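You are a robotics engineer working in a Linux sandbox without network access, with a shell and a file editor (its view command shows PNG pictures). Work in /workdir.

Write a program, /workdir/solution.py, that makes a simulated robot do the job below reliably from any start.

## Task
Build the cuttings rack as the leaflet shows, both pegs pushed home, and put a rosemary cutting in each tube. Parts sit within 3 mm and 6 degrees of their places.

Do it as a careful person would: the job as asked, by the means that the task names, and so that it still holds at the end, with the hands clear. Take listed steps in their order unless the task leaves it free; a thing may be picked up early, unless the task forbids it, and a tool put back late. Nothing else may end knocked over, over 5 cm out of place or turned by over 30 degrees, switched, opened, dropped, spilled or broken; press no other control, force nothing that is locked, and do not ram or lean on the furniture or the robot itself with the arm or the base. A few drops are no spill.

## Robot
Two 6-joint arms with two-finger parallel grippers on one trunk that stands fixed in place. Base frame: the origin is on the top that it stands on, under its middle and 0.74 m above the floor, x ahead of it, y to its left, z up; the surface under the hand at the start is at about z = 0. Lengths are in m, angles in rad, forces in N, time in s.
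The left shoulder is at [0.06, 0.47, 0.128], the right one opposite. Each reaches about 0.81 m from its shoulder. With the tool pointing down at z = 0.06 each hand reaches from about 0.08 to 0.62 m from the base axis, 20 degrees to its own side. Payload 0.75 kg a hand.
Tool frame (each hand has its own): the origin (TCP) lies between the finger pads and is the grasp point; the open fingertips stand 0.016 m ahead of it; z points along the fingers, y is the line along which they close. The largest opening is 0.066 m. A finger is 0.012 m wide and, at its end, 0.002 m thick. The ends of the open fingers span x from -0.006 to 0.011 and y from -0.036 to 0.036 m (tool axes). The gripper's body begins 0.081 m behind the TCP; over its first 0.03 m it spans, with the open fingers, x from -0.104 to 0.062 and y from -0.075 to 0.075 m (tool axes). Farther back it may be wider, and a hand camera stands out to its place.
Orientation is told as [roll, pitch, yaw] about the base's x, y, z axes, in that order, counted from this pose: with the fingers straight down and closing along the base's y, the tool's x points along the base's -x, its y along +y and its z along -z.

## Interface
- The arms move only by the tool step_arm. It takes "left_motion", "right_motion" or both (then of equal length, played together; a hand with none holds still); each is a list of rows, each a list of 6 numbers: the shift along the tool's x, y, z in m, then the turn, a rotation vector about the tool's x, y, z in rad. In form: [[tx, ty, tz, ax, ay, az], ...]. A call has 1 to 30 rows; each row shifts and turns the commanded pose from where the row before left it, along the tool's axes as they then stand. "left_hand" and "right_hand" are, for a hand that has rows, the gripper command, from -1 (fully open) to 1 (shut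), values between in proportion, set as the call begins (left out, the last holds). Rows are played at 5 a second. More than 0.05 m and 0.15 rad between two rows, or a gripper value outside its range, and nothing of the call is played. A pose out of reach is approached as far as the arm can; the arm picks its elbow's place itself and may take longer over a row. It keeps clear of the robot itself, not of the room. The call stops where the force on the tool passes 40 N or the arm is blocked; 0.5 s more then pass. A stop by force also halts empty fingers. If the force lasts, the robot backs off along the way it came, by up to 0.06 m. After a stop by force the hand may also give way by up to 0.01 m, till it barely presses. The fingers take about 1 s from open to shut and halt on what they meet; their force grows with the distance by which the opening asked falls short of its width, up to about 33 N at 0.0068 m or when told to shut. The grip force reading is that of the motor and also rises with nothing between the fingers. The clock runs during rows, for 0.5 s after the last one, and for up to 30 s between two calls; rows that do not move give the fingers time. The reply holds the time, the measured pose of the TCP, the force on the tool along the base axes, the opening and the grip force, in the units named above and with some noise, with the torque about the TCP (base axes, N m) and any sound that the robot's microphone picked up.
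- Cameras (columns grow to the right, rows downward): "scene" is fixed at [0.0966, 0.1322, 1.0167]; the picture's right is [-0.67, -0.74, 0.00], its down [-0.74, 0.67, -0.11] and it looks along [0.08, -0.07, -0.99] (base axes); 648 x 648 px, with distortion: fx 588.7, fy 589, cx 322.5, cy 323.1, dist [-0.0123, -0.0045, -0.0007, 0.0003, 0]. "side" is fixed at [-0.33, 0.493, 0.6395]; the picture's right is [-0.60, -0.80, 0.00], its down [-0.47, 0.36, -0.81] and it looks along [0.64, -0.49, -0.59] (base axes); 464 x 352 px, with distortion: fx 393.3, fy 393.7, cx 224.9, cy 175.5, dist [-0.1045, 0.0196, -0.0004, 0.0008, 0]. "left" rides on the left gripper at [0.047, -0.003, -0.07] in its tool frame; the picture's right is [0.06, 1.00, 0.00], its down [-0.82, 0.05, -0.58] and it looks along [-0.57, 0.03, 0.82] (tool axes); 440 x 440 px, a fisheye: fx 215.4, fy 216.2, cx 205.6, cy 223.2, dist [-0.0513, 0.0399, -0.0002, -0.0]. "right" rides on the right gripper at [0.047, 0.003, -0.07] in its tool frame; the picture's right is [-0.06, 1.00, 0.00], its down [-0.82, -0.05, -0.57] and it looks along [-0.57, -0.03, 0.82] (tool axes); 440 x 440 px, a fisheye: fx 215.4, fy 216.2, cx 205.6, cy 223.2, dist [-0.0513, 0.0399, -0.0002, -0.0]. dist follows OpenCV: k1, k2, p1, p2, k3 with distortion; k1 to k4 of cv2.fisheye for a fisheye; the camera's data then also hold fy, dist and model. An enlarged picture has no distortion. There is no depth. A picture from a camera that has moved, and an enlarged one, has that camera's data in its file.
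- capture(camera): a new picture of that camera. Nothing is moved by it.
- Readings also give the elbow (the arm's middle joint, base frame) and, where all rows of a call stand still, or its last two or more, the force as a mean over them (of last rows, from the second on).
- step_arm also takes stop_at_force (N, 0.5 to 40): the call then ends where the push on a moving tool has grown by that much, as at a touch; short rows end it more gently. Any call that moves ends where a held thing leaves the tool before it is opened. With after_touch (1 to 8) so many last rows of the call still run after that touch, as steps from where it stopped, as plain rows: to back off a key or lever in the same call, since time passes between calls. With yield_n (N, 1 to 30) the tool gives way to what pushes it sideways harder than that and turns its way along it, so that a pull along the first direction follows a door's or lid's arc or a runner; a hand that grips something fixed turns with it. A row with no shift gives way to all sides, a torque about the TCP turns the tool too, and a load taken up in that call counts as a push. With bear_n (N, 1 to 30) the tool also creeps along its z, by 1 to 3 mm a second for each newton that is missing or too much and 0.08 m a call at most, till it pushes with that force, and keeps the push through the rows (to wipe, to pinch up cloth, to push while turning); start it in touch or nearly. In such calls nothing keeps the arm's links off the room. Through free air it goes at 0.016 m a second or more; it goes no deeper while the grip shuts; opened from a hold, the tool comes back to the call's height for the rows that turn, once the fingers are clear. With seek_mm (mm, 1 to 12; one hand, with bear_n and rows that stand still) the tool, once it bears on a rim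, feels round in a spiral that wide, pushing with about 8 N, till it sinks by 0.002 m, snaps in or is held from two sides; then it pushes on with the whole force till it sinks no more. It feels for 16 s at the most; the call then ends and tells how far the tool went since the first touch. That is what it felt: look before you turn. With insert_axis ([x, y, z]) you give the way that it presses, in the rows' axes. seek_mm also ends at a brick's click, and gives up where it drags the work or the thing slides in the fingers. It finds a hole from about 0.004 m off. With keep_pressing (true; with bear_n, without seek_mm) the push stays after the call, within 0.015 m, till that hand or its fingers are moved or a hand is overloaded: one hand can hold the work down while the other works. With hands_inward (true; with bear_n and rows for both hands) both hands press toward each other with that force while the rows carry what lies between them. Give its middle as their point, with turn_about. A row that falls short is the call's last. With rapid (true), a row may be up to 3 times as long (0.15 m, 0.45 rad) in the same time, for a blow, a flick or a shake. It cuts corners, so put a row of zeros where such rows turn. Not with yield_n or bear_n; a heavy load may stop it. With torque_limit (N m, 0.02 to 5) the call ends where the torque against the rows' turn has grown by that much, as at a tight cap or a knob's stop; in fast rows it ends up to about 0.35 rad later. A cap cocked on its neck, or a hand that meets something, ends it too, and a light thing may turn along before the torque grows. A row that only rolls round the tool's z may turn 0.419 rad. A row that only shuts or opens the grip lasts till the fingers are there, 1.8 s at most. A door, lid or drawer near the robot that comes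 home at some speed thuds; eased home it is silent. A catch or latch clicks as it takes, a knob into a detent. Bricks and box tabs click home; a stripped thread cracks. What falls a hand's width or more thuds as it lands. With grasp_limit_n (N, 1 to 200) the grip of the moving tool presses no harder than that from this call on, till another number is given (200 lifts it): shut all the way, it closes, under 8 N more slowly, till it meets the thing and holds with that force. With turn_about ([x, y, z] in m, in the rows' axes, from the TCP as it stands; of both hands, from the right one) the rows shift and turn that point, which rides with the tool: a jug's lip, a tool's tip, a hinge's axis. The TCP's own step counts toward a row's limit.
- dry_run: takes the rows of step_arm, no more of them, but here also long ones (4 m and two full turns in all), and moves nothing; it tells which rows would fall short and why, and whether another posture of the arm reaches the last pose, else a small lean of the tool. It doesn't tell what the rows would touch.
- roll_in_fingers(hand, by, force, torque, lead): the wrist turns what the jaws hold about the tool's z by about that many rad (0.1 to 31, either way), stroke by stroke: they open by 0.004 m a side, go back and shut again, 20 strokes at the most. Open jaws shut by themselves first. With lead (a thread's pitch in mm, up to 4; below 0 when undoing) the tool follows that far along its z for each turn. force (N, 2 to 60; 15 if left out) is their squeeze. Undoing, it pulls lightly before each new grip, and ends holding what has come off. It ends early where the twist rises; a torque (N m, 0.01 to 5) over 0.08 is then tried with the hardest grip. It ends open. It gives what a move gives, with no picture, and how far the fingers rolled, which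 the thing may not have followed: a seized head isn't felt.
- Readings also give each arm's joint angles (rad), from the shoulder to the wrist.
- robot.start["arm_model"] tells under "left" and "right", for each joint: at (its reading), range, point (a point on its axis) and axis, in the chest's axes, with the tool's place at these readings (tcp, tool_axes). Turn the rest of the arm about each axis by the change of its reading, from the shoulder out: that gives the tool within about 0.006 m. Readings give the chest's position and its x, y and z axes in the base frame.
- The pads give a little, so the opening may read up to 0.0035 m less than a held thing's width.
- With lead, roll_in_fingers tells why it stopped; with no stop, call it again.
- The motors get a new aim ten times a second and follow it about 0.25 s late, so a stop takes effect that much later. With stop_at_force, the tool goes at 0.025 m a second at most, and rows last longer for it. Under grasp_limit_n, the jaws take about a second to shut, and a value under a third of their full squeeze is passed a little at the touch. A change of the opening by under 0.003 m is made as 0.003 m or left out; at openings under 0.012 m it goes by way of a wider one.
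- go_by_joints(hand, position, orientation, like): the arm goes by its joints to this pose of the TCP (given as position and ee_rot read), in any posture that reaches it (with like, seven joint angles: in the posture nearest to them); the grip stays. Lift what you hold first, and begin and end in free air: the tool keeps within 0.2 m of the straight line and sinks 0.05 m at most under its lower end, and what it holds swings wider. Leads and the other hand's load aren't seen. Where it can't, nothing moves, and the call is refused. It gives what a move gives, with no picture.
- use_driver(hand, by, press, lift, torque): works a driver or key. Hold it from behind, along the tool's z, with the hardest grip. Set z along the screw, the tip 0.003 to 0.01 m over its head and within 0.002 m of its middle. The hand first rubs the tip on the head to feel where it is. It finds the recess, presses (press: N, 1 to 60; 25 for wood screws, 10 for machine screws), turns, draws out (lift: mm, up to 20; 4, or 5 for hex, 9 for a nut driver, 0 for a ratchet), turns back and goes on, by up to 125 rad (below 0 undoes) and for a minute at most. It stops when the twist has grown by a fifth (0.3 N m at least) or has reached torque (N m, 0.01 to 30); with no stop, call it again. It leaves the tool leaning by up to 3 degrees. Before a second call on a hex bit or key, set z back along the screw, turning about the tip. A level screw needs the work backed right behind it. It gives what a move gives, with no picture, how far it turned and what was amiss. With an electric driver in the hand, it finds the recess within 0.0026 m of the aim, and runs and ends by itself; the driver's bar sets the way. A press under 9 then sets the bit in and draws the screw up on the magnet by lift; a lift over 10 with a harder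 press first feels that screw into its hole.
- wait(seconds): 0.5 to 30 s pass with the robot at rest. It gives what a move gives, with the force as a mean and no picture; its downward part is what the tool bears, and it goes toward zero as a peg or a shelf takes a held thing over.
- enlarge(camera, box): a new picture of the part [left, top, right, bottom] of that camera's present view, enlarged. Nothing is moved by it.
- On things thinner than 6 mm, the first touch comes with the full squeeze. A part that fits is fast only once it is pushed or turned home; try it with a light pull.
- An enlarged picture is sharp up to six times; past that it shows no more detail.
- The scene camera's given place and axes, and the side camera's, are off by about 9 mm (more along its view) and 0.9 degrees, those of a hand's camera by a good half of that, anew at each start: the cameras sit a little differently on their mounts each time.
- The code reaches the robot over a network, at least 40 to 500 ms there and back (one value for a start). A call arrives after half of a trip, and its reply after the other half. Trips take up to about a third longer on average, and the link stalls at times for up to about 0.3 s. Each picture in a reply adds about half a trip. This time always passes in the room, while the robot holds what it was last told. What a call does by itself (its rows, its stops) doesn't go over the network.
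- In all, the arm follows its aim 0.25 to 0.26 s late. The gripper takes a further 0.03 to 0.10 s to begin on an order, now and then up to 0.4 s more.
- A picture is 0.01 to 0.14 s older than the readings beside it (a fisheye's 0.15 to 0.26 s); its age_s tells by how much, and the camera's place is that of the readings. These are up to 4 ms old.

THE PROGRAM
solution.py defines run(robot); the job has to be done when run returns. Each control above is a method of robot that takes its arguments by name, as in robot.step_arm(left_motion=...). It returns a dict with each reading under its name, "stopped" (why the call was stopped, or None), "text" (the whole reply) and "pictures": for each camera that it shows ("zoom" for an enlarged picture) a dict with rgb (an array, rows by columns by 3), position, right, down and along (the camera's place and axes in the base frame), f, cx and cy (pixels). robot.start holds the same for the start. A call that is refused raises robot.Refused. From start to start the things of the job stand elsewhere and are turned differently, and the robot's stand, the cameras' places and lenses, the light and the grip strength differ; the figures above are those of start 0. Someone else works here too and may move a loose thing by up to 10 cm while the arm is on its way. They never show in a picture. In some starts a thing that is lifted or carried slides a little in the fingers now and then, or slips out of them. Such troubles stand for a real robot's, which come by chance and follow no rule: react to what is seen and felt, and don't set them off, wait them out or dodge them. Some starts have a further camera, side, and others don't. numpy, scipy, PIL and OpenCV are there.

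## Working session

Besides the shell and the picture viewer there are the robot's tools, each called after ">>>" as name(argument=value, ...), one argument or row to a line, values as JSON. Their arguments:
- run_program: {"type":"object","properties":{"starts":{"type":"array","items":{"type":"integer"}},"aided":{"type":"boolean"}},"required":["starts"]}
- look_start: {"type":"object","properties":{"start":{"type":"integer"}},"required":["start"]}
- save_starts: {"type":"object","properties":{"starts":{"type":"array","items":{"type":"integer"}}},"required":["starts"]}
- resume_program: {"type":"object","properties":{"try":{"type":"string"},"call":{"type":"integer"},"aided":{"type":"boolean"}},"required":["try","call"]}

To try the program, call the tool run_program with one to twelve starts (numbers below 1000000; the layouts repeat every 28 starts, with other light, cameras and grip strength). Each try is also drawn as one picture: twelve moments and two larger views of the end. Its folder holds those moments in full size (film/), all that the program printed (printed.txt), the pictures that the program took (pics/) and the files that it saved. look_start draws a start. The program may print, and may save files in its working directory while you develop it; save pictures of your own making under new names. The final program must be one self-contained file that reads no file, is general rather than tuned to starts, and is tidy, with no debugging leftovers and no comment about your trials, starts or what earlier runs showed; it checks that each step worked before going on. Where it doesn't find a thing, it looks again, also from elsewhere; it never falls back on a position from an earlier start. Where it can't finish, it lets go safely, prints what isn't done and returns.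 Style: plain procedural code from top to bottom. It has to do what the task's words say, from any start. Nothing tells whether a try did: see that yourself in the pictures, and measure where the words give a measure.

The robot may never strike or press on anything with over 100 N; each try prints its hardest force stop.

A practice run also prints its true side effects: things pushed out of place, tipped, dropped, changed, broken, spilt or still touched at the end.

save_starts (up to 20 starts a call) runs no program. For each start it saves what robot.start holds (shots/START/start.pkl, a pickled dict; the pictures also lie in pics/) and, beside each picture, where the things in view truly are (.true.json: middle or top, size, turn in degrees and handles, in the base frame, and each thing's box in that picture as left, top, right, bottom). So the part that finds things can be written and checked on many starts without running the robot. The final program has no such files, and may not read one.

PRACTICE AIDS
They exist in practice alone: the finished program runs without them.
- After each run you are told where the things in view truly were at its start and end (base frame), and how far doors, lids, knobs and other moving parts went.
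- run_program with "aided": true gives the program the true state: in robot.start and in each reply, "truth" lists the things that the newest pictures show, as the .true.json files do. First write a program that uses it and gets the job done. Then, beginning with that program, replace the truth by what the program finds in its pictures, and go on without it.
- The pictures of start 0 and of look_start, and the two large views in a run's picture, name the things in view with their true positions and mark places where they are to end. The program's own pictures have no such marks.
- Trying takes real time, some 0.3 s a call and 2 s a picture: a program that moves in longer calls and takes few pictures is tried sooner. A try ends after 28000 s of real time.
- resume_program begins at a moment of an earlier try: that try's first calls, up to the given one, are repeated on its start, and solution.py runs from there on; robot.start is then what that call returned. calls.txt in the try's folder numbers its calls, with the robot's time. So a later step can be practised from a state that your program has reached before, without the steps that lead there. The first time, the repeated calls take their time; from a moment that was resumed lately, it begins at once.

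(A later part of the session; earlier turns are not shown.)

```bash
cd /workdir && cat src/p1_geometry.py src/p2_shapes.py src/p3_pictures.py
```

```text
"""Builds the cuttings rack and plants it: uprights, rail, pegs, tubes, cuttings.

Parts are found by fitting their edges to the pictures. Each arm is first calibrated against the things on the
table. Every part is then looked at, gripped, measured in the fingers, set in and looked at again.
Poses are 4 x 4 matrices in the base frame. Every part goes into its place along its own -z.
"""
from itertools import islice
from types import SimpleNamespace as Record

import cv2
import numpy as np
from scipy.ndimage import distance_transform_edt, map_coordinates
from scipy.spatial import ConvexHull
from scipy.spatial.transform import Rotation

MM = 0.001
UP = np.array([0.0, 0.0, 1.0])


class Setback(Exception):
    """A step did not work out; the message says how."""


# ---------------------------------------------------------------- poses

def rx(a):
    c, s = np.cos(a), np.sin(a)
    return np.array([[1, 0, 0], [0, c, -s], [0, s, c]])


def ry(a):
    c, s = np.cos(a), np.sin(a)
    return np.array([[c, 0, s], [0, 1, 0], [-s, 0, c]])


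def rz(a):
    c, s = np.cos(a), np.sin(a)
    return np.array([[c, -s, 0], [s, c, 0], [0, 0, 1]])


def rot(vector):
    return cv2.Rodrigues(np.asarray(vector, float))[0]


def rotvec(R):
    return Rotation.from_matrix(R).as_rotvec()


def pose(R=np.eye(3), p=(0, 0, 0)):
    T = np.eye(4)
    T[:3, :3], T[:3, 3] = R, p
    return T


def inv(T):
    return pose(T[:3, :3].T, -T[:3, :3].T @ T[:3, 3])


def apply(T, points):
    return np.asarray(points) @ T[:3, :3].T + T[:3, 3]


def shifted(T, by):
    return pose(T[:3, :3], T[:3, 3] + by)


def small(change):
    """The pose for a shift and a rotation vector."""
    return pose(rot(change[3:]), change[:3])


def between(A, B, share):
    turn = rot(share * rotvec(A[:3, :3].T @ B[:3, :3]))
    return pose(A[:3, :3] @ turn, A[:3, 3] + share * (B[:3, 3] - A[:3, 3]))


def norm(v):
    return np.linalg.norm(v, axis=-1)


def unit(v):
    return np.asarray(v) / norm(v)[..., None]


def heading(T):
    return np.arctan2(T[1, 0], T[0, 0])


def angle(a, b):
    return np.arccos(np.clip(np.dot(a, b), -1, 1))


# ---------------------------------------------------------------- arm kinematics

DOWN = np.diag([-1.0, 1.0, -1.0])
UPPER_ARM, FOREARM, HAND, CRANK = np.hypot(0.3, 0.06), 0.3, 0.1997, np.arctan2(0.06, 0.3)
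JOINT_LOW = np.array([-2.9, -1.7, 0.26, -2.9, 0.12, -2.92])
JOINT_HIGH = np.array([2.9, 1.12, 2.9, 2.9, 2.09, 2.92])
ARM_ERRORS = np.array([0.015, 0.015, 0.015, 0.03, 0.03, 0.04] + [0.008] * 3 + [0.015] * 3 + [0.002] * 3 + [0.006] * 3)


def chain(arm, q):
    """Tool pose, joint axes and a point on each axis, for an arm without errors."""
    s, turned = arm.side, rz(arm.side * q[0])
    elbow = arm.shoulder + turned @ ry(q[1] + CRANK)[:, 2] * UPPER_ARM
    fore = turned @ ry(q[1] + q[2])
    wrist = elbow + fore[:, 2] * FOREARM
    rolled = fore @ rz(s * q[3])
    R = rolled @ ry(q[4]) @ rz(s * q[5])
    axes = np.array([s * UP, turned[:, 1], turned[:, 1], s * fore[:, 2], rolled[:, 1], s * R[:, 2]])
    return pose(R, wrist + R[:, 2] * HAND), axes, np.array([arm.shoulder, arm.shoulder, elbow, wrist, wrist, wrist])


def plain_joints(arm, T):
    """Joint angles for a tool pose, elbow up, for an arm without errors."""
    s, wrist = arm.side, T[:3, 3] - T[:3, 2] * HAND - arm.shoulder
    reach = norm(wrist)
    heading, lean = np.arctan2(wrist[1], wrist[0]), np.arctan2(np.hypot(*wrist[:2]), wrist[2])
    upper = lean - np.arccos(np.clip((UPPER_ARM ** 2 + reach ** 2 - FOREARM ** 2) / (2 * UPPER_ARM * reach), -1, 1))
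    fore = lean + np.arccos(np.clip((FOREARM ** 2 + reach ** 2 - UPPER_ARM ** 2) / (2 * FOREARM * reach), -1, 1))
    M = (rz(heading) @ ry(fore)).T @ T[:3, :3]
    return np.array([s * heading, upper - CRANK, fore - upper + CRANK, s * np.arctan2(M[1, 2], M[0, 2]),
                     np.arccos(np.clip(M[2, 2], -1, 1)), s * np.arctan2(M[2, 1], -M[2, 0])])


def tool_pose(arm, q=None, errors=None):
    """Where the tool truly is; the errors are those of the joints, of the arm's stand and of its flange."""
    q, errors = arm.q if q is None else q, arm.errors if errors is None else errors
    return small(errors[6:12]) @ chain(arm, q + errors[:6])[0] @ small(errors[12:])


def joints_for(arm, T):
    """The joint readings at which the tool truly is at T, or None out of reach."""
    q = plain_joints(arm, inv(small(arm.errors[6:12])) @ T @ inv(small(arm.errors[12:])))
    q_read = q - arm.errors[:6]
    return q_read if q[2] > JOINT_LOW[2] and (q_read > JOINT_LOW).all() and (q_read < JOINT_HIGH).all() else None


def strain(q):
    """How awkward a posture is: stretched, folded, wrist straight, wrist bent or twisted far."""
    over = np.maximum(0, [1.0 - q[2], q[2] - 2.3, 0.8 - q[4], q[4] - 1.8, abs(q[3]) - 1.0, abs(q[5]) - 2.0])
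    return over ** 2 @ [4, 4, 4, 6, 0.5, 1.5] + 0.03 * (q[3] ** 2 + q[5] ** 2)


def lead(arm, q, way):
    """How far the command must lie beyond q against sag and friction; way is each joint's direction, -1 to 1."""
    T, axes, points = chain(arm, q)
    lever = (np.cross(T[:3, 3] - 0.13 * T[:3, 2] - points, -UP) * axes).sum(1)
    sag = np.array([0, 0.0053, 0.0185, 0, -0.001, 0]) - lever * [0, 0.0617, 0.0782, 0.12, 0.014, 0]
    friction = np.array([0.0029, 0.0056, -0.0027, 0.0034, 0.0048, 0.0034]) + np.abs(lever) * [0, 0.029, 0.032, 0, 0, 0]
    return sag + way * np.maximum(friction, 0.002)


# ---------------------------------------------------------------- shapes

def loft(sections, at=(0, 0, 0), turn=np.eye(3)):
    """Rings of corners from sections in mm, each (z, radius) or (z, half x, half y)."""
    a = np.linspace(0, 2 * np.pi, 32, endpoint=False)
    circle, square = np.column_stack([np.cos(a), np.sin(a)]), np.array([[1, 1], [-1, 1], [-1, -1], [1, -1]])
    rings = [np.insert((circle if len(size) == 1 else square) * np.array(size, float), 2, z, 1) for z, *size in sections]
    return [(ring @ turn.T + at) * MM for ring in rings]


def hulls(lofts):
    """The convex pieces of lofts, each as the equations of its faces."""
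    return [np.unique(ConvexHull(np.vstack([a, b])).equations.round(7), axis=0)
            for rings in lofts for a, b in zip(rings, rings[1:]) if norm(a.mean(0) - b.mean(0)) > 1e-6]


def outside(pieces, points):
    """About how far the points lie outside the nearest convex piece; below zero inside."""
    return np.min([(points @ faces[:, :3].T + faces[:, 3]).max(-1) for faces in pieces], 0)


def along_lines(lines, step):
    """Points spread along the lines, and the lines' directions there."""
    points, ways = [np.zeros((0, 3))], [np.zeros((0, 3))]
    for a, b in lines:
        count = max(1, round(norm(b - a) / (step * max(1, norm(b - a) / 0.06) ** 0.5)))
        points.append(a + (np.arange(count)[:, None] + 0.5) / count * (b - a))
        ways.append(np.tile(unit(b - a), (count, 1)))
    return np.vstack(points), np.vstack(ways)


def lump(*lofts):
    """A shape that is only in the way, of sight or of the arm."""
    corners = np.vstack([ring for rings in lofts for ring in rings])
    return Record(solids=hulls(lofts), holes=[], corners=corners, low=corners.min(0), high=corners.max(0))


def make_shape(solids, holes=(), soft=(), step=0.003):
    """A shape with points on its sharp edges; soft lofts take room but show no edges."""
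    shape, lines, flanks = lump(*solids, *soft), [], []
    for k, rings in enumerate([*solids, *holes]):
        edges = [(ring[i - 1], ring[i]) for ring in rings for i in range(len(ring))]
        for a, b in zip(rings, rings[1:]):
            if len(a) == 4:
                edges += zip(a, b)
            elif k < len(solids) and b[0, 2] - a[0, 2] > 0.003:
                flanks.append((a[0, 0], a[0, 2], b[0, 0], b[0, 2]))
        lines += [(a, b) for a, b in edges if len(rings[0]) > 4 or norm(b - a) > 0.0045]
    points, ways = along_lines(lines, step)
    across, a = unit(np.cross(ways, [0.31, 0.57, 0.76])), np.linspace(0, 2 * np.pi, 36, endpoint=False)[:, None, None]
    around = points + 0.0004 * (across * np.cos(a) + np.cross(ways, across) * np.sin(a))
    shape.holes, shape.flanks = hulls(holes), flanks
    filled = ((outside(hulls(solids), around) < 0) & (outside(shape.holes, around) > 0 if holes else True)).sum(0)
    sharp = (filled > 2) & (filled < 34) & (np.abs(filled - 18) >= 3)
    shape.points, shape.ways = points[sharp], ways[sharp]
    return shape


def plate(half_x, half_y, top, floor, pits):
    """A block with pits (x, y, size) sunk into it from above."""
    return make_shape([loft([(0, half_x, half_y), (top, half_x, half_y)])],
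                      [loft([(z, *size) for z in (floor, top, top + 1)], (x, y, 0)) for x, y, *size in pits])


SLOTS, SOCKETS, STOCK = (-125, 125), (-78, -26, 26, 78), (-90, -30, 30, 90)
RACK_PITS = [(x, 0, 8.4, 15.4) for x in SLOTS] + [(x, 0, 13.4) for x in SOCKETS]
PEG_HOLE = 97.1
SHAPES = {
    "base": plate(150, 45, 24, 8, RACK_PITS),
    "rail": plate(150, 25, 16, 0, RACK_PITS),
    "tube holder": plate(56, 120, 40, 4, [(-30, y, 13.5) for y in STOCK]),
    "cutting holder": plate(56, 120, 50, 4, [(30, y, 11.5) for y in STOCK]),
    "upright": make_shape(
        [loft([(0, 6.1, 13.1), (3, 8, 15), (16, 8, 15), (16, 8, 23), (76, 8, 23), (76, 8, 15), (110, 8, 15),
               (113, 6.1, 13.1)])],
        [loft([(z, 4.35, 4.35) for z in (-16, -15, 15, 16)], (0, 0, PEG_HOLE), rx(np.pi / 2))], step=0.002),
    "peg": make_shape([loft([(-52, 2.5, 2.5), (-49.5, 3.9, 3.9), (0, 3.9, 3.9), (0, 10, 10), (26.5, 10, 10),
                             (28, 8.5, 8.5)])], step=0.0015),
    "tube": make_shape([loft([(0, 10), (2.5, 12.5), (125, 12.5)])], [loft([(3, 11), (125, 11), (126, 11)])]),
    "cutting": make_shape([loft([(-10, 8.5), (-6, 9.9), (0, 9.9), (0, 14.5), (13.2, 14.5), (14, 13.7)]),
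                           loft([(-44, 1.4), (-10, 1.4)])], soft=[loft([(14, 8), (35, 11), (53, 5)])], step=0.002),
    "leaflet": make_shape([loft([(0, 210, 96.5), (265, 210, 0.2)], turn=np.array([[1, 0, 0], [0, 1, 0.196], [0, 0, 1]]))]),
    "tank": make_shape([loft([(0, 29.5), (100, 29.5)])], [loft([(3, 27.5), (100, 27.5), (101, 27.5)])]),
    "mast": make_shape([loft([(0, 50), (43, 50)])], soft=[loft([(43, 36, 36), (56, 36, 36)]), loft([(56, 33), (92, 33)]),
                                                          loft([(0, 19), (700, 19)], (0, 0, 85), ry(-0.32))]),
}
ARM_STAND = lump(loft([(0, 112), (87, 112), (87, 60), (157, 60)]))

# One finger as rings of corners (its inner face at y = 0), and balls (x, y, z, radius) that enclose it and the gripper.
FINGER = [np.array([[x1, y, z], [x0, y, z], [x0, 0, z], [x1, 0, z]]) * MM
          for z, x0, x1, y in ((16, -2.5, 9.5, 2), (-16, -12.5, 14, 17), (-48, -26, 26, 27), (-76, -27, 27, 27))]
FINGER_SHAPE = lump(FINGER)
FINGER_RINGS = [a + share * (b - a) for a, b, count in zip(FINGER, FINGER[1:], (6, 3, 2)) for share in np.arange(count) / count]
FINGER_BALLS = np.array([(*point, max(0.0, -0.05 * point[2])) for ring in FINGER_RINGS for a, b in zip(ring, np.roll(ring, 1, 0))
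                         for point in np.linspace(a, b, int(norm(b - a) / 0.011) + 1, endpoint=False)])
GRIPPER_BALLS = MM * np.array(
    [(x, y, -89, 14) for x in (-8, 8) for y in range(-63, 64, 21)] + [(0, 0, z, 45) for z in (-130, -165, -200)]
    + [(-84, 0, -112, 31), (-48, 0, -110, 26), (50, 0, -80, 19), (36, 0, -96, 17)])
MIRROR = pose(np.diag([1.0, -1.0, 1.0]))


def finger_poses(tool, opening):
    return [tool @ side @ pose(p=(0, opening / 2, 0)) for side in (np.eye(4), MIRROR)]


def fingertip_shape(opening):
    """The outline of both fingertips as the hand's camera sees it."""
    line = MM * np.array([(-9, 2.2, -6), (-1.1, -0.1, 16), (8.75, -0.1, 16), (8.75, 1.55, 16), (12.3, 13.2, -6)])
    lines = [pair for T in finger_poses(np.eye(4), opening) for pair in zip(apply(T, line), apply(T, line[1:]))]
    points, ways = along_lines(lines, 0.001)
    return Record(points=points, ways=ways, flanks=[], solids=[], holes=[], low=points.min(0), high=points.max(0))


def crossing(faces, points, way):
    """Where rays enter and leave a convex piece."""
    rate = way @ faces[:, :3].T
    at = -(points @ faces[:, :3].T + faces[:, 3]) / np.where(np.abs(rate) < 1e-9, 1e-9, rate)
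    return np.where(rate <= -1e-9, at, -9).max(1), np.where(rate > -1e-9, at, 9).min(1)


def hidden(shape, points, eye, skin):
    """Which points lie behind more than skin of the shape; all in the shape's frame."""
    way, middle, out = unit(eye - points), (shape.low + shape.high) / 2, np.zeros(len(points), bool)
    near = norm(np.cross(middle - points, way)) < norm(shape.high - middle)
    if near.any():
        points, way = points[near], way[near]
        gaps = [crossing(faces, points, way) for faces in shape.holes]
        for faces in shape.solids:
            enter, leave = crossing(faces, points, way)
            enter, leave = np.maximum(enter, 0), np.minimum(leave, norm(eye - points))
            hollow = sum(np.maximum(0, np.minimum(leave, b) - np.maximum(enter, a)) for a, b in gaps)
            out[near] |= leave - enter - hollow > skin
    return out


def outline(shape, eye):
    """Points and directions on the sharp edges and on the flanks of round parts, as seen from the eye."""
    lines = []
    for r0, z0, r1, z1 in shape.flanks:
        cosine = (r0 + (r1 - r0) * (eye[2] - z0) / (z1 - z0)) / (np.hypot(*eye[:2]) + 1e-9)
        for side in (1, -1) if abs(cosine) < 1 else ():
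            out = rz(np.arctan2(eye[1], eye[0]) + side * np.arccos(cosine))[:, 0]
            lines.append((out * r0 + UP * z0, out * r1 + UP * z1))
    points, ways = along_lines(lines, 0.0015)
    return np.vstack([shape.points, points]), np.vstack([shape.ways, ways])


# ---------------------------------------------------------------- pictures and edge fitting

def make_picture(data):
    """A picture with its lens and its camera's given pose; blinds are the (shape, pose) that ride in front of it."""
    u, _, v = np.linalg.svd(np.column_stack([data["right"], data["down"], data["along"]]))
    return Record(rgb=data["rgb"], focus=np.array([data["f"], data.get("fy", data["f"])]),
                  centre=np.array([data["cx"], data["cy"]]), model=data.get("model"), dist=data.get("dist"),
                  camera=pose(u @ v, data["position"]), blinds=[], cache={})


def to_pixel(pic, X):
    """Pixels of points that are given in the camera's frame."""
    k = pic.dist
    if pic.model == "fisheye":
        r = norm(X[..., :2])[..., None] + 1e-12
        t = np.arctan2(r, X[..., 2:])
        flat = X[..., :2] / r * t * np.polyval([k[3], k[2], k[1], k[0], 1], t * t)
    else:
        flat = X[..., :2] / np.maximum(X[..., 2:], 1e-6)
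        if pic.model:
            flat = flat * np.polyval([k[4], k[1], k[0], 1], np.minimum(norm(flat)[..., None] ** 2, 2))
    return flat * pic.focus + pic.centre


def project(pic, points):
    return to_pixel(pic, apply(inv(pic.camera), points))


def on_plane(pic, pixel, z):
    """The point at height z that shows at a pixel."""
    flat = (np.asarray(pixel, float) - pic.centre) / pic.focus
    t = norm(flat) + 1e-9
    ray = pic.camera[:3, :3] @ (np.append(flat / t * np.sin(t), np.cos(t)) if pic.model == "fisheye" else [*flat, 1])
    return pic.camera[:3, 3] + ray * (z - pic.camera[2, 3]) / min(ray[2], -0.01)


def in_picture(pic, pixels, margin=4):
    inside = ((pixels > margin) & (pixels < np.array(pic.rgb.shape[1::-1]) - 1 - margin)).all(-1)
    return inside & (norm(pixels - pic.centre) < 1.04 * pic.focus[0]) if pic.model == "fisheye" else inside


def sample(image, pixels):
    grid = np.asarray(pixels, np.float32)
    return cv2.remap(image, grid[..., 0], grid[..., 1], cv2.INTER_LINEAR, borderMode=cv2.BORDER_REPLICATE)


def cut_out(pic, point, radius, pixel_size=0.0):
    """The part of a picture around a point, scaled down where its pixels are finer than pixel_size there."""
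    per_metre = pic.focus[0] / norm(point - pic.camera[:3, 3])
    middle, half, size = project(pic, point), 1.3 * radius * per_metre, np.array(pic.rgb.shape[1::-1])
    low, high = np.clip(middle - half, 0, size - 16).astype(int), np.clip(middle + half, 16, size).astype(int)
    rgb = pic.rgb[low[1]:max(high[1], low[1] + 16), low[0]:max(high[0], low[0] + 16)]
    scale = 1 / max(1.0, pixel_size * per_metre)
    rgb = cv2.resize(rgb, None, fx=scale, fy=scale, interpolation=cv2.INTER_AREA)
    return Record(**{**vars(pic), "rgb": rgb, "focus": pic.focus * scale,
                     "centre": (pic.centre - low + 0.5) * scale - 0.5, "cache": {}})


def tone(pic):
    """The picture with even contrast in light and shade, and its colours stressed."""
    if "tone" not in pic.cache:
        value = np.sqrt(pic.rgb.astype(np.float32) + 6)
        value *= 10 / np.percentile(value, 75)
        grey = value.mean(2, keepdims=True)
        pic.cache["tone"] = cv2.GaussianBlur(grey, (0, 0), 0.6)[..., None] + 2.5 * cv2.GaussianBlur(value - grey, (0, 0), 1)
    return pic.cache["tone"]


def edge_maps(pic, blur):
    """For eight directions, how much of an edge across that direction lies within about blur pixels."""
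    if "edges" not in pic.cache:
        gx, gy = (cv2.Sobel(tone(pic), cv2.CV_32F, *order, scale=0.125) for order in ((1, 0), (0, 1)))
        xx, xy, yy = ((a * b).mean(2) for a, b in ((gx, gx), (gx, gy), (gy, gy)))
        pic.cache["edges"] = []
        for c, s in [(float(np.cos(a)), float(np.sin(a))) for a in np.arange(8) * np.pi / 8]:
            across = np.maximum(xx * c * c + 2 * xy * c * s + yy * s * s, 0)
            edge = np.maximum(np.sqrt(across) - 1.7 * np.sqrt(np.maximum(xx + yy - across, 0)), 0) ** 2
            pic.cache["edges"].append(edge / (edge + 0.04))
    if pic.cache.get("blur") != blur:
        disc = cv2.getStructuringElement(cv2.MORPH_ELLIPSE, (2 * (blur // 2) + 1,) * 2)
        maps = [cv2.GaussianBlur(cv2.dilate(edges, disc), (0, 0), 0.6 * blur) for edges in pic.cache["edges"]]
        pic.cache.update(blur=blur, maps=np.array(maps))
    return pic.cache["maps"]


def in_sight(pic, points, others):
    """Which points the picture shows, with neither the fingers nor the other things in the way."""
    seen = in_picture(pic, project(pic, points))
    for shape, T in [*((blind, pic.camera @ at) for blind, at in pic.blinds), *others]:
        seen &= ~hidden(shape, apply(inv(T), points), apply(inv(T), pic.camera[:3, 3]), 0.002)
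    return seen


def visible_edges(pic, camera, shape, T, others):
    """The edge points of the shape at T that the camera sees: the points, their pixels and the edges' normals."""
    points, ways = outline(shape, apply(inv(T), camera[:3, 3]))
    seen = inv(camera) @ T
    X = apply(seen, points)
    pixels = to_pixel(pic, X)
    along = to_pixel(pic, apply(seen, points + 1e-4 * ways)) - pixels
    keep = np.flatnonzero((X[:, 2] > 0.01) & in_picture(pic, pixels) & (norm(along) > 2.5e-5 * pic.focus[0] / norm(X)))
    blinds = [(blind, camera @ at) for blind, at in pic.blinds]
    for other, at in [(shape, T), *blinds, *others]:
        skin = 0.0004 if at is T else 0.002
        keep = keep[~hidden(other, apply(inv(at) @ T, points[keep]), apply(inv(at), camera[:3, 3]), skin)]
    return points[keep], pixels[keep], unit(along[keep])[:, ::-1] * [1, -1]


def direction_index(normals):
    return np.round(np.arctan2(normals[:, 1], normals[:, 0]) * 8 / np.pi).astype(int) % 8


def linearise(views, place, x):
    """The visible edges of each view (picture, shape, things in the way), and how their pixels move with x.

    place(x) gives the camera's and the shape's pose for each view; x counts in units of its expected spread.
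    """
    moved, found = [place(x + 0.01 * change) for change in np.eye(len(x))], []
    for k, ((pic, shape, others), (camera, T)) in enumerate(zip(views, place(x))):
        points, pixels, normals = visible_edges(pic, camera, shape, T, others)
        if len(points):
            slope = [(to_pixel(pic, apply(inv(m[k][0]) @ m[k][1], points)) - pixels) / 0.01 for m in moved]
            found.append(Record(pic=pic, pixels=pixels, normals=normals, slope=np.stack(slope, -1)))
    return found


def search(views, place, x, count=1200):
    """Coarse fit: a shrinking cloud of guesses is scored against ever sharper edge maps."""
    rng, found = np.random.default_rng(0), linearise(views, place, x)
    total = sum(len(edges.pixels) for edges in found)
    if total < 15:
        return x
    for edges in found:
        keep = np.linspace(0, len(edges.pixels) - 1, int(np.ceil(len(edges.pixels) * min(1, 300 / total)))).astype(int)
        edges.pixels, edges.slope, edges.index = edges.pixels[keep], edges.slope[keep], direction_index(edges.normals[keep])
    slope = np.vstack([edges.slope for edges in found])
    gains, axes = np.linalg.eigh(np.einsum("nij,nik->jk", slope, slope) / len(slope))
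    cloud = best = np.vstack([np.zeros(len(x)), rng.normal(size=(3 * count, len(x)))])
    for blur in [b for b in (8, 5, 5, 3, 3, 2, 2, 1, 1) if b <= max(1, np.sqrt(gains.sum()) / 2.5)]:
        score = -0.002 * ((cloud + x) ** 2).sum(1)
        for edges in found:
            maps = edge_maps(edges.pic, blur)
            at = edges.pixels + 0.5 + (cloud @ edges.slope.reshape(-1, len(x)).T).reshape(len(cloud), -1, 2)
            at = np.clip(at, 0, np.array(maps.shape[:0:-1]) - 1).astype(int)
            score += maps[edges.index, at[..., 1], at[..., 0]].sum(1) / len(slope)
        best = cloud[np.argsort(-score)[:count // 30]]
        jitter = rng.normal(size=(count, len(x))) * np.minimum(0.7 * blur / np.sqrt(np.abs(gains) + 1e-9), 0.5) @ axes.T
        cloud = np.vstack([best, best[rng.integers(len(best), size=count)] + jitter * rng.uniform(0.3, 1.2, (count, 1))])
    return x + best[0]


def contrasts(image, edges, steps):
    """How fast an image changes at the steps along each edge point's normal."""
    normals = edges.normals[:, None]
    line = edges.pixels[:, None] + np.r_[steps[0] - 0.5, steps, steps[-1] + 0.5][:, None] * normals
    profile = sum(sample(image, line + aside * normals[..., ::-1] * [1, -1]) for aside in (-1.5, 0, 1.5)) / 3
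    contrast = np.sqrt(((profile[:, 2:] - profile[:, :-2]) ** 2).mean(2))
    a, b, c = contrast[:, :-2], contrast[:, 1:-1], contrast[:, 2:]
    return ((b >= a) & (b > c)) * b, steps[1:-1] + np.clip(0.25 * (a - c) / np.minimum(a - 2 * b + c, -1e-9), -1, 1)


def edge_offsets(edges, window):
    """Along each normal: how far off the likeliest edge within the window lies, and its strength.

    The edge is picked by tone, then located in linear light, where blur does not shift it.
    """
    if "linear" not in edges.pic.cache:
        edges.pic.cache["linear"] = cv2.GaussianBlur((edges.pic.rgb / np.float32(255)) ** 2, (0, 0), 0.6)
    steps, rows = np.arange(-np.ceil(2 * window) - 1, np.ceil(2 * window) + 1.5, 0.5), np.arange(len(edges.pixels))
    strength, rough = contrasts(tone(edges.pic), edges, steps)
    best = (strength / (strength + 0.4) * np.exp(-0.5 * (steps[1:-1] / window) ** 2)).argmax(1)
    peak, fine = contrasts(edges.pic.cache["linear"], edges, steps)
    rough = rough[rows, best]
    peak *= np.abs(fine - rough[:, None]) < 1
    return np.where(peak.max(1) > 0, fine[rows, peak.argmax(1)], rough), strength[rows, best]


def polish(views, place, x, windows=(3, 2, 1.5, 1.0)):
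    """Fine fit by robust least squares. Gives x, its covariance and the share of the edges that truly show."""
    result = Record(x=x, covariance=np.eye(len(x)), support=0.0, count=0)
    for window in windows:
        found = linearise(views, place, x)
        if not found:
            break
        A = np.vstack([np.einsum("ni,nij->nj", edges.normals, edges.slope) for edges in found])
        offset, strength = np.hstack([edge_offsets(edges, window) for edges in found])
        step = np.zeros(len(x))
        for _ in range(4):
            weight = strength ** 2 / (strength ** 2 + 0.03) / (1 + ((offset - A @ step) / (0.6 * window)) ** 2) ** 2 / 2.25
            covariance = np.linalg.inv((A.T * weight) @ A + np.eye(len(x)))
            step = covariance @ (A.T @ (weight * offset) - x)
        x = x + step
        support = np.mean(strength ** 2 / (strength ** 2 + 0.02) * np.exp(-((offset - A @ step) / 0.9) ** 2))
        result = Record(x=x, covariance=covariance, support=support, count=len(offset))
    return result
```

```bash
cd /workdir && cat src/p4_motion.py src/p5_looking.py
```

```text
# ---------------------------------------------------------------- keeping clear

WIDEST, BODY_MARGIN = 0.066, 0.003
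GRID_LOW, GRID_STEP, GRID_SIZE = np.array([0.18, -0.6, 0.005]), 0.01, (55, 115, 29)


def standing(job, but=()):
    """The parts whose place on the table or in the rack is known."""
    return [part for part in job.parts if part.state in ("loose", "set") and not any(part is other for other in but)]


def solids(job, but=()):
    return [(part.shape, part.pose) for part in standing(job, but)]


def arm_balls(arm, q, opening, load=None):
    """Balls (x, y, z, radius) that cover the arm; load is a held part's shape and its pose in the tool."""
    tool, joints = tool_pose(arm, q), apply(small(arm.errors[6:12]), chain(arm, q + arm.errors[:6])[2])
    sets = [(FINGER_BALLS, T) for T in finger_poses(tool, opening)] + [(GRIPPER_BALLS, tool)]
    if load:
        sets.append((np.insert(np.vstack([load[0].points[::12], load[0].corners[::7]]), 3, 0, 1), tool @ load[1]))
    links = np.vstack([np.linspace(joints[0], joints[2], 8)[5:], np.linspace(joints[2], joints[3], 8)[1:-1]])
    return np.vstack([np.column_stack([apply(T, balls[:, :3]), balls[:, 3]]) for balls, T in sets]
                     + [np.column_stack([links, [0.035] * 7 + [0.047] * 2])])


def robot_body(job):
    return [(SHAPES["mast"], job.mast)] + [(ARM_STAND, shifted(job.mast, arm.shoulder * [1, 1, 0])) for arm in job.arms]


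def gaps(job, balls, but=()):
    """For each ball, its distance from the table, from the known things and from unknown clutter."""
    centres, radii, known = balls[:, :3], balls[:, 3], np.full(len(balls), 0.03)
    for shape, T, margin in [(*thing, 0.0) for thing in solids(job, but)] + [(*thing, BODY_MARGIN) for thing in robot_body(job)]:
        local = apply(inv(T), centres)
        near = np.maximum(shape.low - local, local - shape.high).max(1) < radii + 0.03
        if near.any():
            known[near] = np.minimum(known[near], outside(shape.solids, local[near]) - radii[near] - margin)
    clutter = map_coordinates(job.clutter, ((centres - GRID_LOW) / GRID_STEP).T, order=1, cval=1.0) - radii
    return centres[:, 2] - radii, known, clutter


def path_length(arm, a, b):
    """How many rows a move takes at full pace."""
    A, B = chain(arm, a)[0], chain(arm, b)[0]
    return max(norm(B[:3, 3] - A[:3, 3]) / 0.036, norm(rotvec(A[:3, :3].T @ B[:3, :3])) / 0.12, np.abs(b - a).max() / 0.12)


def route(job, arm, goal):
    """Joint waypoints to the goal that keep the arm and its load clear, raised where that is needed."""
    rng, best = np.random.default_rng(0), (np.inf, None)
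    load = arm.held and (arm.held.shape, arm.in_tool)
    for trial in range(60):
        lifts = [rng.uniform([0, -0.6, -0.35, 0, -0.1, 0], [0, 0, 0.45, 0, 0.3, 0]) * min(1, trial / 15) for _ in "ab"]
        points = [arm.q] + [np.clip(q + lift, JOINT_LOW + 0.1, JOINT_HIGH) for q, lift in zip((arm.q, goal), lifts) if trial]
        legs = [(a, b, path_length(arm, a, b)) for a, b in zip(points, points[1:] + [goal])]
        cost = sum(length for _, _, length in legs)
        if cost < best[0]:
            path = [q for a, b, length in legs for q in np.linspace(a, b, int(2 * length) + 2)[1:]]
            table, known, clutter = gaps(job, np.vstack([arm_balls(arm, q, arm.opening, load) for q in path]))
            known, clutter = (gap.reshape(len(path), -1).min(1) for gap in (np.minimum(table, known), clutter))
            cost += 3e5 * (np.maximum(0, 0.022 - known) ** 2).sum() + 3e4 * (np.maximum(0, 0.02 - clutter) ** 2).sum()
            best = min(best, (cost, points[1:] + [goal]), key=lambda option: option[0])
            if cost < 1.3 * path_length(arm, arm.q, goal) + 4:
                break
    return best[1]


# ---------------------------------------------------------------- moving

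def read_pose(reply, arm):
    turn = Rotation.from_euler("xyz", reply[arm.name + "_ee_rot"]).as_matrix()
    return pose(turn @ DOWN, reply[arm.name + "_position"])


def note(job, reply):
    """Takes over the readings of a reply. The tool's pose is read more finely than the joints are."""
    for arm in job.arms:
        coarse, fine = np.delete(reply[arm.name + "_joint angles"], 2), plain_joints(arm, read_pose(reply, arm))
        arm.q = fine if np.abs(fine - coarse).max() < 0.1 else coarse
        arm.opening = reply[arm.name + "_opening"]
    return reply


def make_arm(start, name, side):
    arm = Record(name=name, side=side, shoulder=np.array([0.06, -0.47 * side, 0.128]), errors=np.zeros(18),
                 way=np.zeros(6), bias=np.zeros(6), held=None, in_tool=None, parked=False, anchored=False, stops=[])
    arm.q = arm.aim = arm.command = plain_joints(arm, read_pose(start, arm))
    arm.opening = start[name + "_opening"]
    arm.mount = inv(read_pose(start, arm)) @ make_picture(start["pictures"][name]).camera
    return arm


def timed(arm, waypoints, pace):
    """One set of joint angles for each row along the waypoints, easing in and out."""
    fine = np.vstack([waypoints[:1]] + [np.linspace(a, b, 5)[1:] for a, b in zip(waypoints, waypoints[1:])])
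    marks = np.cumsum([0] + [path_length(arm, a, b) + 1e-9 for a, b in zip(fine, fine[1:])])
    count = int(marks[-1] / pace) + 3
    speed = np.minimum(np.minimum(np.arange(count) + 0.7, np.arange(count)[::-1] + 0.4) / 2, 1)
    at = np.cumsum([0, *speed]) / speed.sum() * marks[-1]
    return np.column_stack([np.interp(at, marks, column) for column in fine.T])


def rows_to(arm, command):
    """The rows that take the arm's command to new joint angles."""
    count = int(path_length(arm, arm.command, command) / 1.2) + 1
    poses = [chain(arm, q)[0] for q in np.linspace(arm.command, command, count + 1)]
    arm.command = command
    return [[*step[:3, 3].tolist(), *rotvec(step[:3, :3]).tolist()] for step in map(np.matmul, map(inv, poses), poses[1:])]


def play(job, arm, rows, **options):
    for first in range(0, len(rows), 30):
        reply = note(job, job.robot.step_arm(**{arm.name + "_motion": rows[first:first + 30]}, **options))
        if reply["stopped"] or "out of reach" in reply["text"]:
            arm.aim, arm.command, arm.way, arm.bias, arm.anchored = arm.q, arm.q, np.zeros(6), np.zeros(6), False
            arm.stops.append(arm.q)
            raise Setback(f"the {arm.name} arm was stopped: {reply['stopped'] or 'out of reach'}")


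def anchor(job, arm):
    """Sets the command by an absolute pose, as rows only tell changes."""
    command = arm.q + lead(arm, arm.q, 0)
    T = chain(arm, command)[0]
    try:
        note(job, job.robot.go_by_joints(hand=arm.name, position=T[:3, 3].tolist(),
                                         orientation=Rotation.from_matrix(T[:3, :3] @ DOWN).as_euler("xyz").tolist()))
        arm.command, arm.way, arm.bias, arm.anchored = command, np.zeros(6), np.zeros(6), True
    except job.robot.Refused:
        pass


def drive(job, arm, waypoints, pace=1.0, touching=False, **options):
    """Moves along joint waypoints. In free air, what the joints fall short by is made up for in the next move."""
    path, rows = timed(arm, [arm.aim if touching else arm.q, *waypoints], pace), []
    moving = np.abs(path - path[0]).max(0) > 0.001
    for q, ahead in zip(path, [*path[1:], path[-1]]):
        arm.way = moving * np.clip(arm.way + (ahead - q) / 0.001, -1, 1)
        rows += rows_to(arm, q + lead(arm, q, arm.way) + arm.bias)
    arm.aim, arm.parked = path[-1], False
    play(job, arm, rows + [[0.0] * 6], **options)
    if not touching:
        arm.bias = np.clip(arm.bias + 0.6 * np.abs(arm.way) * (arm.aim - arm.q), -0.04, 0.04)


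def straight(arm, A, B):
    """Joint waypoints along the straight line from tool pose A to B."""
    count = int(norm(B[:3, 3] - A[:3, 3]) / 0.015 + norm(rotvec(A[:3, :3].T @ B[:3, :3])) / 0.15) + 1
    waypoints = [joints_for(arm, between(A, B, (k + 1) / count)) for k in range(count)]
    if any(q is None or np.abs(q - last).max() > 1 for q, last in zip(waypoints, [arm.q, *waypoints])):
        raise Setback(f"the {arm.name} arm cannot follow a straight line there")
    return waypoints


def slide(job, arm, T, pace=0.4, touching=False, **options):
    """Moves the tool in a straight line."""
    drive(job, arm, straight(arm, tool_pose(arm, arm.aim if touching else arm.q), T), pace, touching, **options)


def set_fingers(job, arm, opening, **options):
    play(job, arm, [[0.0] * 6], **{arm.name + "_hand": float(1 - 2 * min(opening, WIDEST) / WIDEST)}, **options)


def park(job, arm):
    """Takes the arm out to its own side, clear of the work and of the scene camera's view."""
    if not arm.parked:
        aside = pose(rz(-0.6 * arm.side) @ DOWN, (0.25, -0.6 * arm.side, 0.32))
        drive(job, arm, route(job, arm, plain_joints(arm, aside)))
        if not arm.anchored:
            anchor(job, arm)
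        arm.parked = True


def travel(job, arm, q):
    """Takes the arm to a posture through free air, once the other arm is out of the way."""
    for other in job.arms:
        if other is not arm:
            park(job, other)
    if not arm.anchored:
        anchor(job, arm)
    drive(job, arm, route(job, arm, q))


# ---------------------------------------------------------------- taking pictures

def hand_picture(job, arm, around=None, radius=None):
    """A picture from the hand, whole or enlarged around a point, with the camera's calibrated pose."""
    if radius is None:
        pic = make_picture(job.robot.capture(camera=arm.name)["pictures"][arm.name])
    else:
        lens = Record(**{**vars(job.lenses[arm.name]), "camera": tool_pose(arm) @ arm.mount})
        half = float(np.clip(radius * lens.focus[0] / norm(around - lens.camera[:3, 3]), 40, 140))
        middle = np.clip(project(lens, around), half, np.array(lens.rgb.shape[1::-1]) - half)
        box = [int(v) for v in (*(middle - half), *(middle + half))]
        pic = make_picture(job.robot.enlarge(camera=arm.name, box=box)["pictures"]["zoom"])
    pic.q, pic.opening = arm.q, arm.opening
    return seat(arm, pic)


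def seat(arm, pic):
    """Gives a hand's picture the camera pose that the calibration tells, and the fingers in front of it."""
    pic.camera = tool_pose(arm, pic.q) @ arm.mount
    pic.blinds = [(FINGER_SHAPE, T) for T in finger_poses(inv(arm.mount), pic.opening - 0.001)]
    return pic


def scene_picture(job):
    """The scene camera's view with both arms aside, joined from four enlarged pictures."""
    for arm in job.arms:
        park(job, arm)
    lens = job.lenses["scene"]
    height, width = lens.rgb.shape[:2]
    whole = Record(rgb=np.zeros((2 * height, 2 * width, 3), np.float32), focus=2 * lens.focus, centre=2 * lens.centre,
                   model=None, dist=None, camera=lens.camera, blinds=[], cache={})
    weights = np.zeros_like(whole.rgb[..., :1]) + 1e-6
    for left, top in ((0, 0), (0.47, 0), (0, 0.47), (0.47, 0.47)):
        box = [int(v) for v in (left * width, top * height, (left + 0.53) * width, (top + 0.53) * height)]
        tile = make_picture(job.robot.enlarge(camera="scene", box=box)["pictures"]["zoom"])
        scale = whole.focus / tile.focus
        warp = np.column_stack([np.diag(scale), whole.centre - scale * tile.centre])
        fade = np.outer(*(np.minimum(np.arange(n), np.arange(n)[::-1]) for n in tile.rgb.shape[:2])).astype(np.float32)
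        fade = cv2.warpAffine(fade, warp, (2 * width, 2 * height))[..., None]
        whole.rgb += fade * cv2.warpAffine(tile.rgb, warp, (2 * width, 2 * height), flags=cv2.INTER_CUBIC,
                                           borderMode=cv2.BORDER_REPLICATE)
        weights += fade
    whole.rgb = (whole.rgb / weights).round().astype(np.uint8)
    return whole
```

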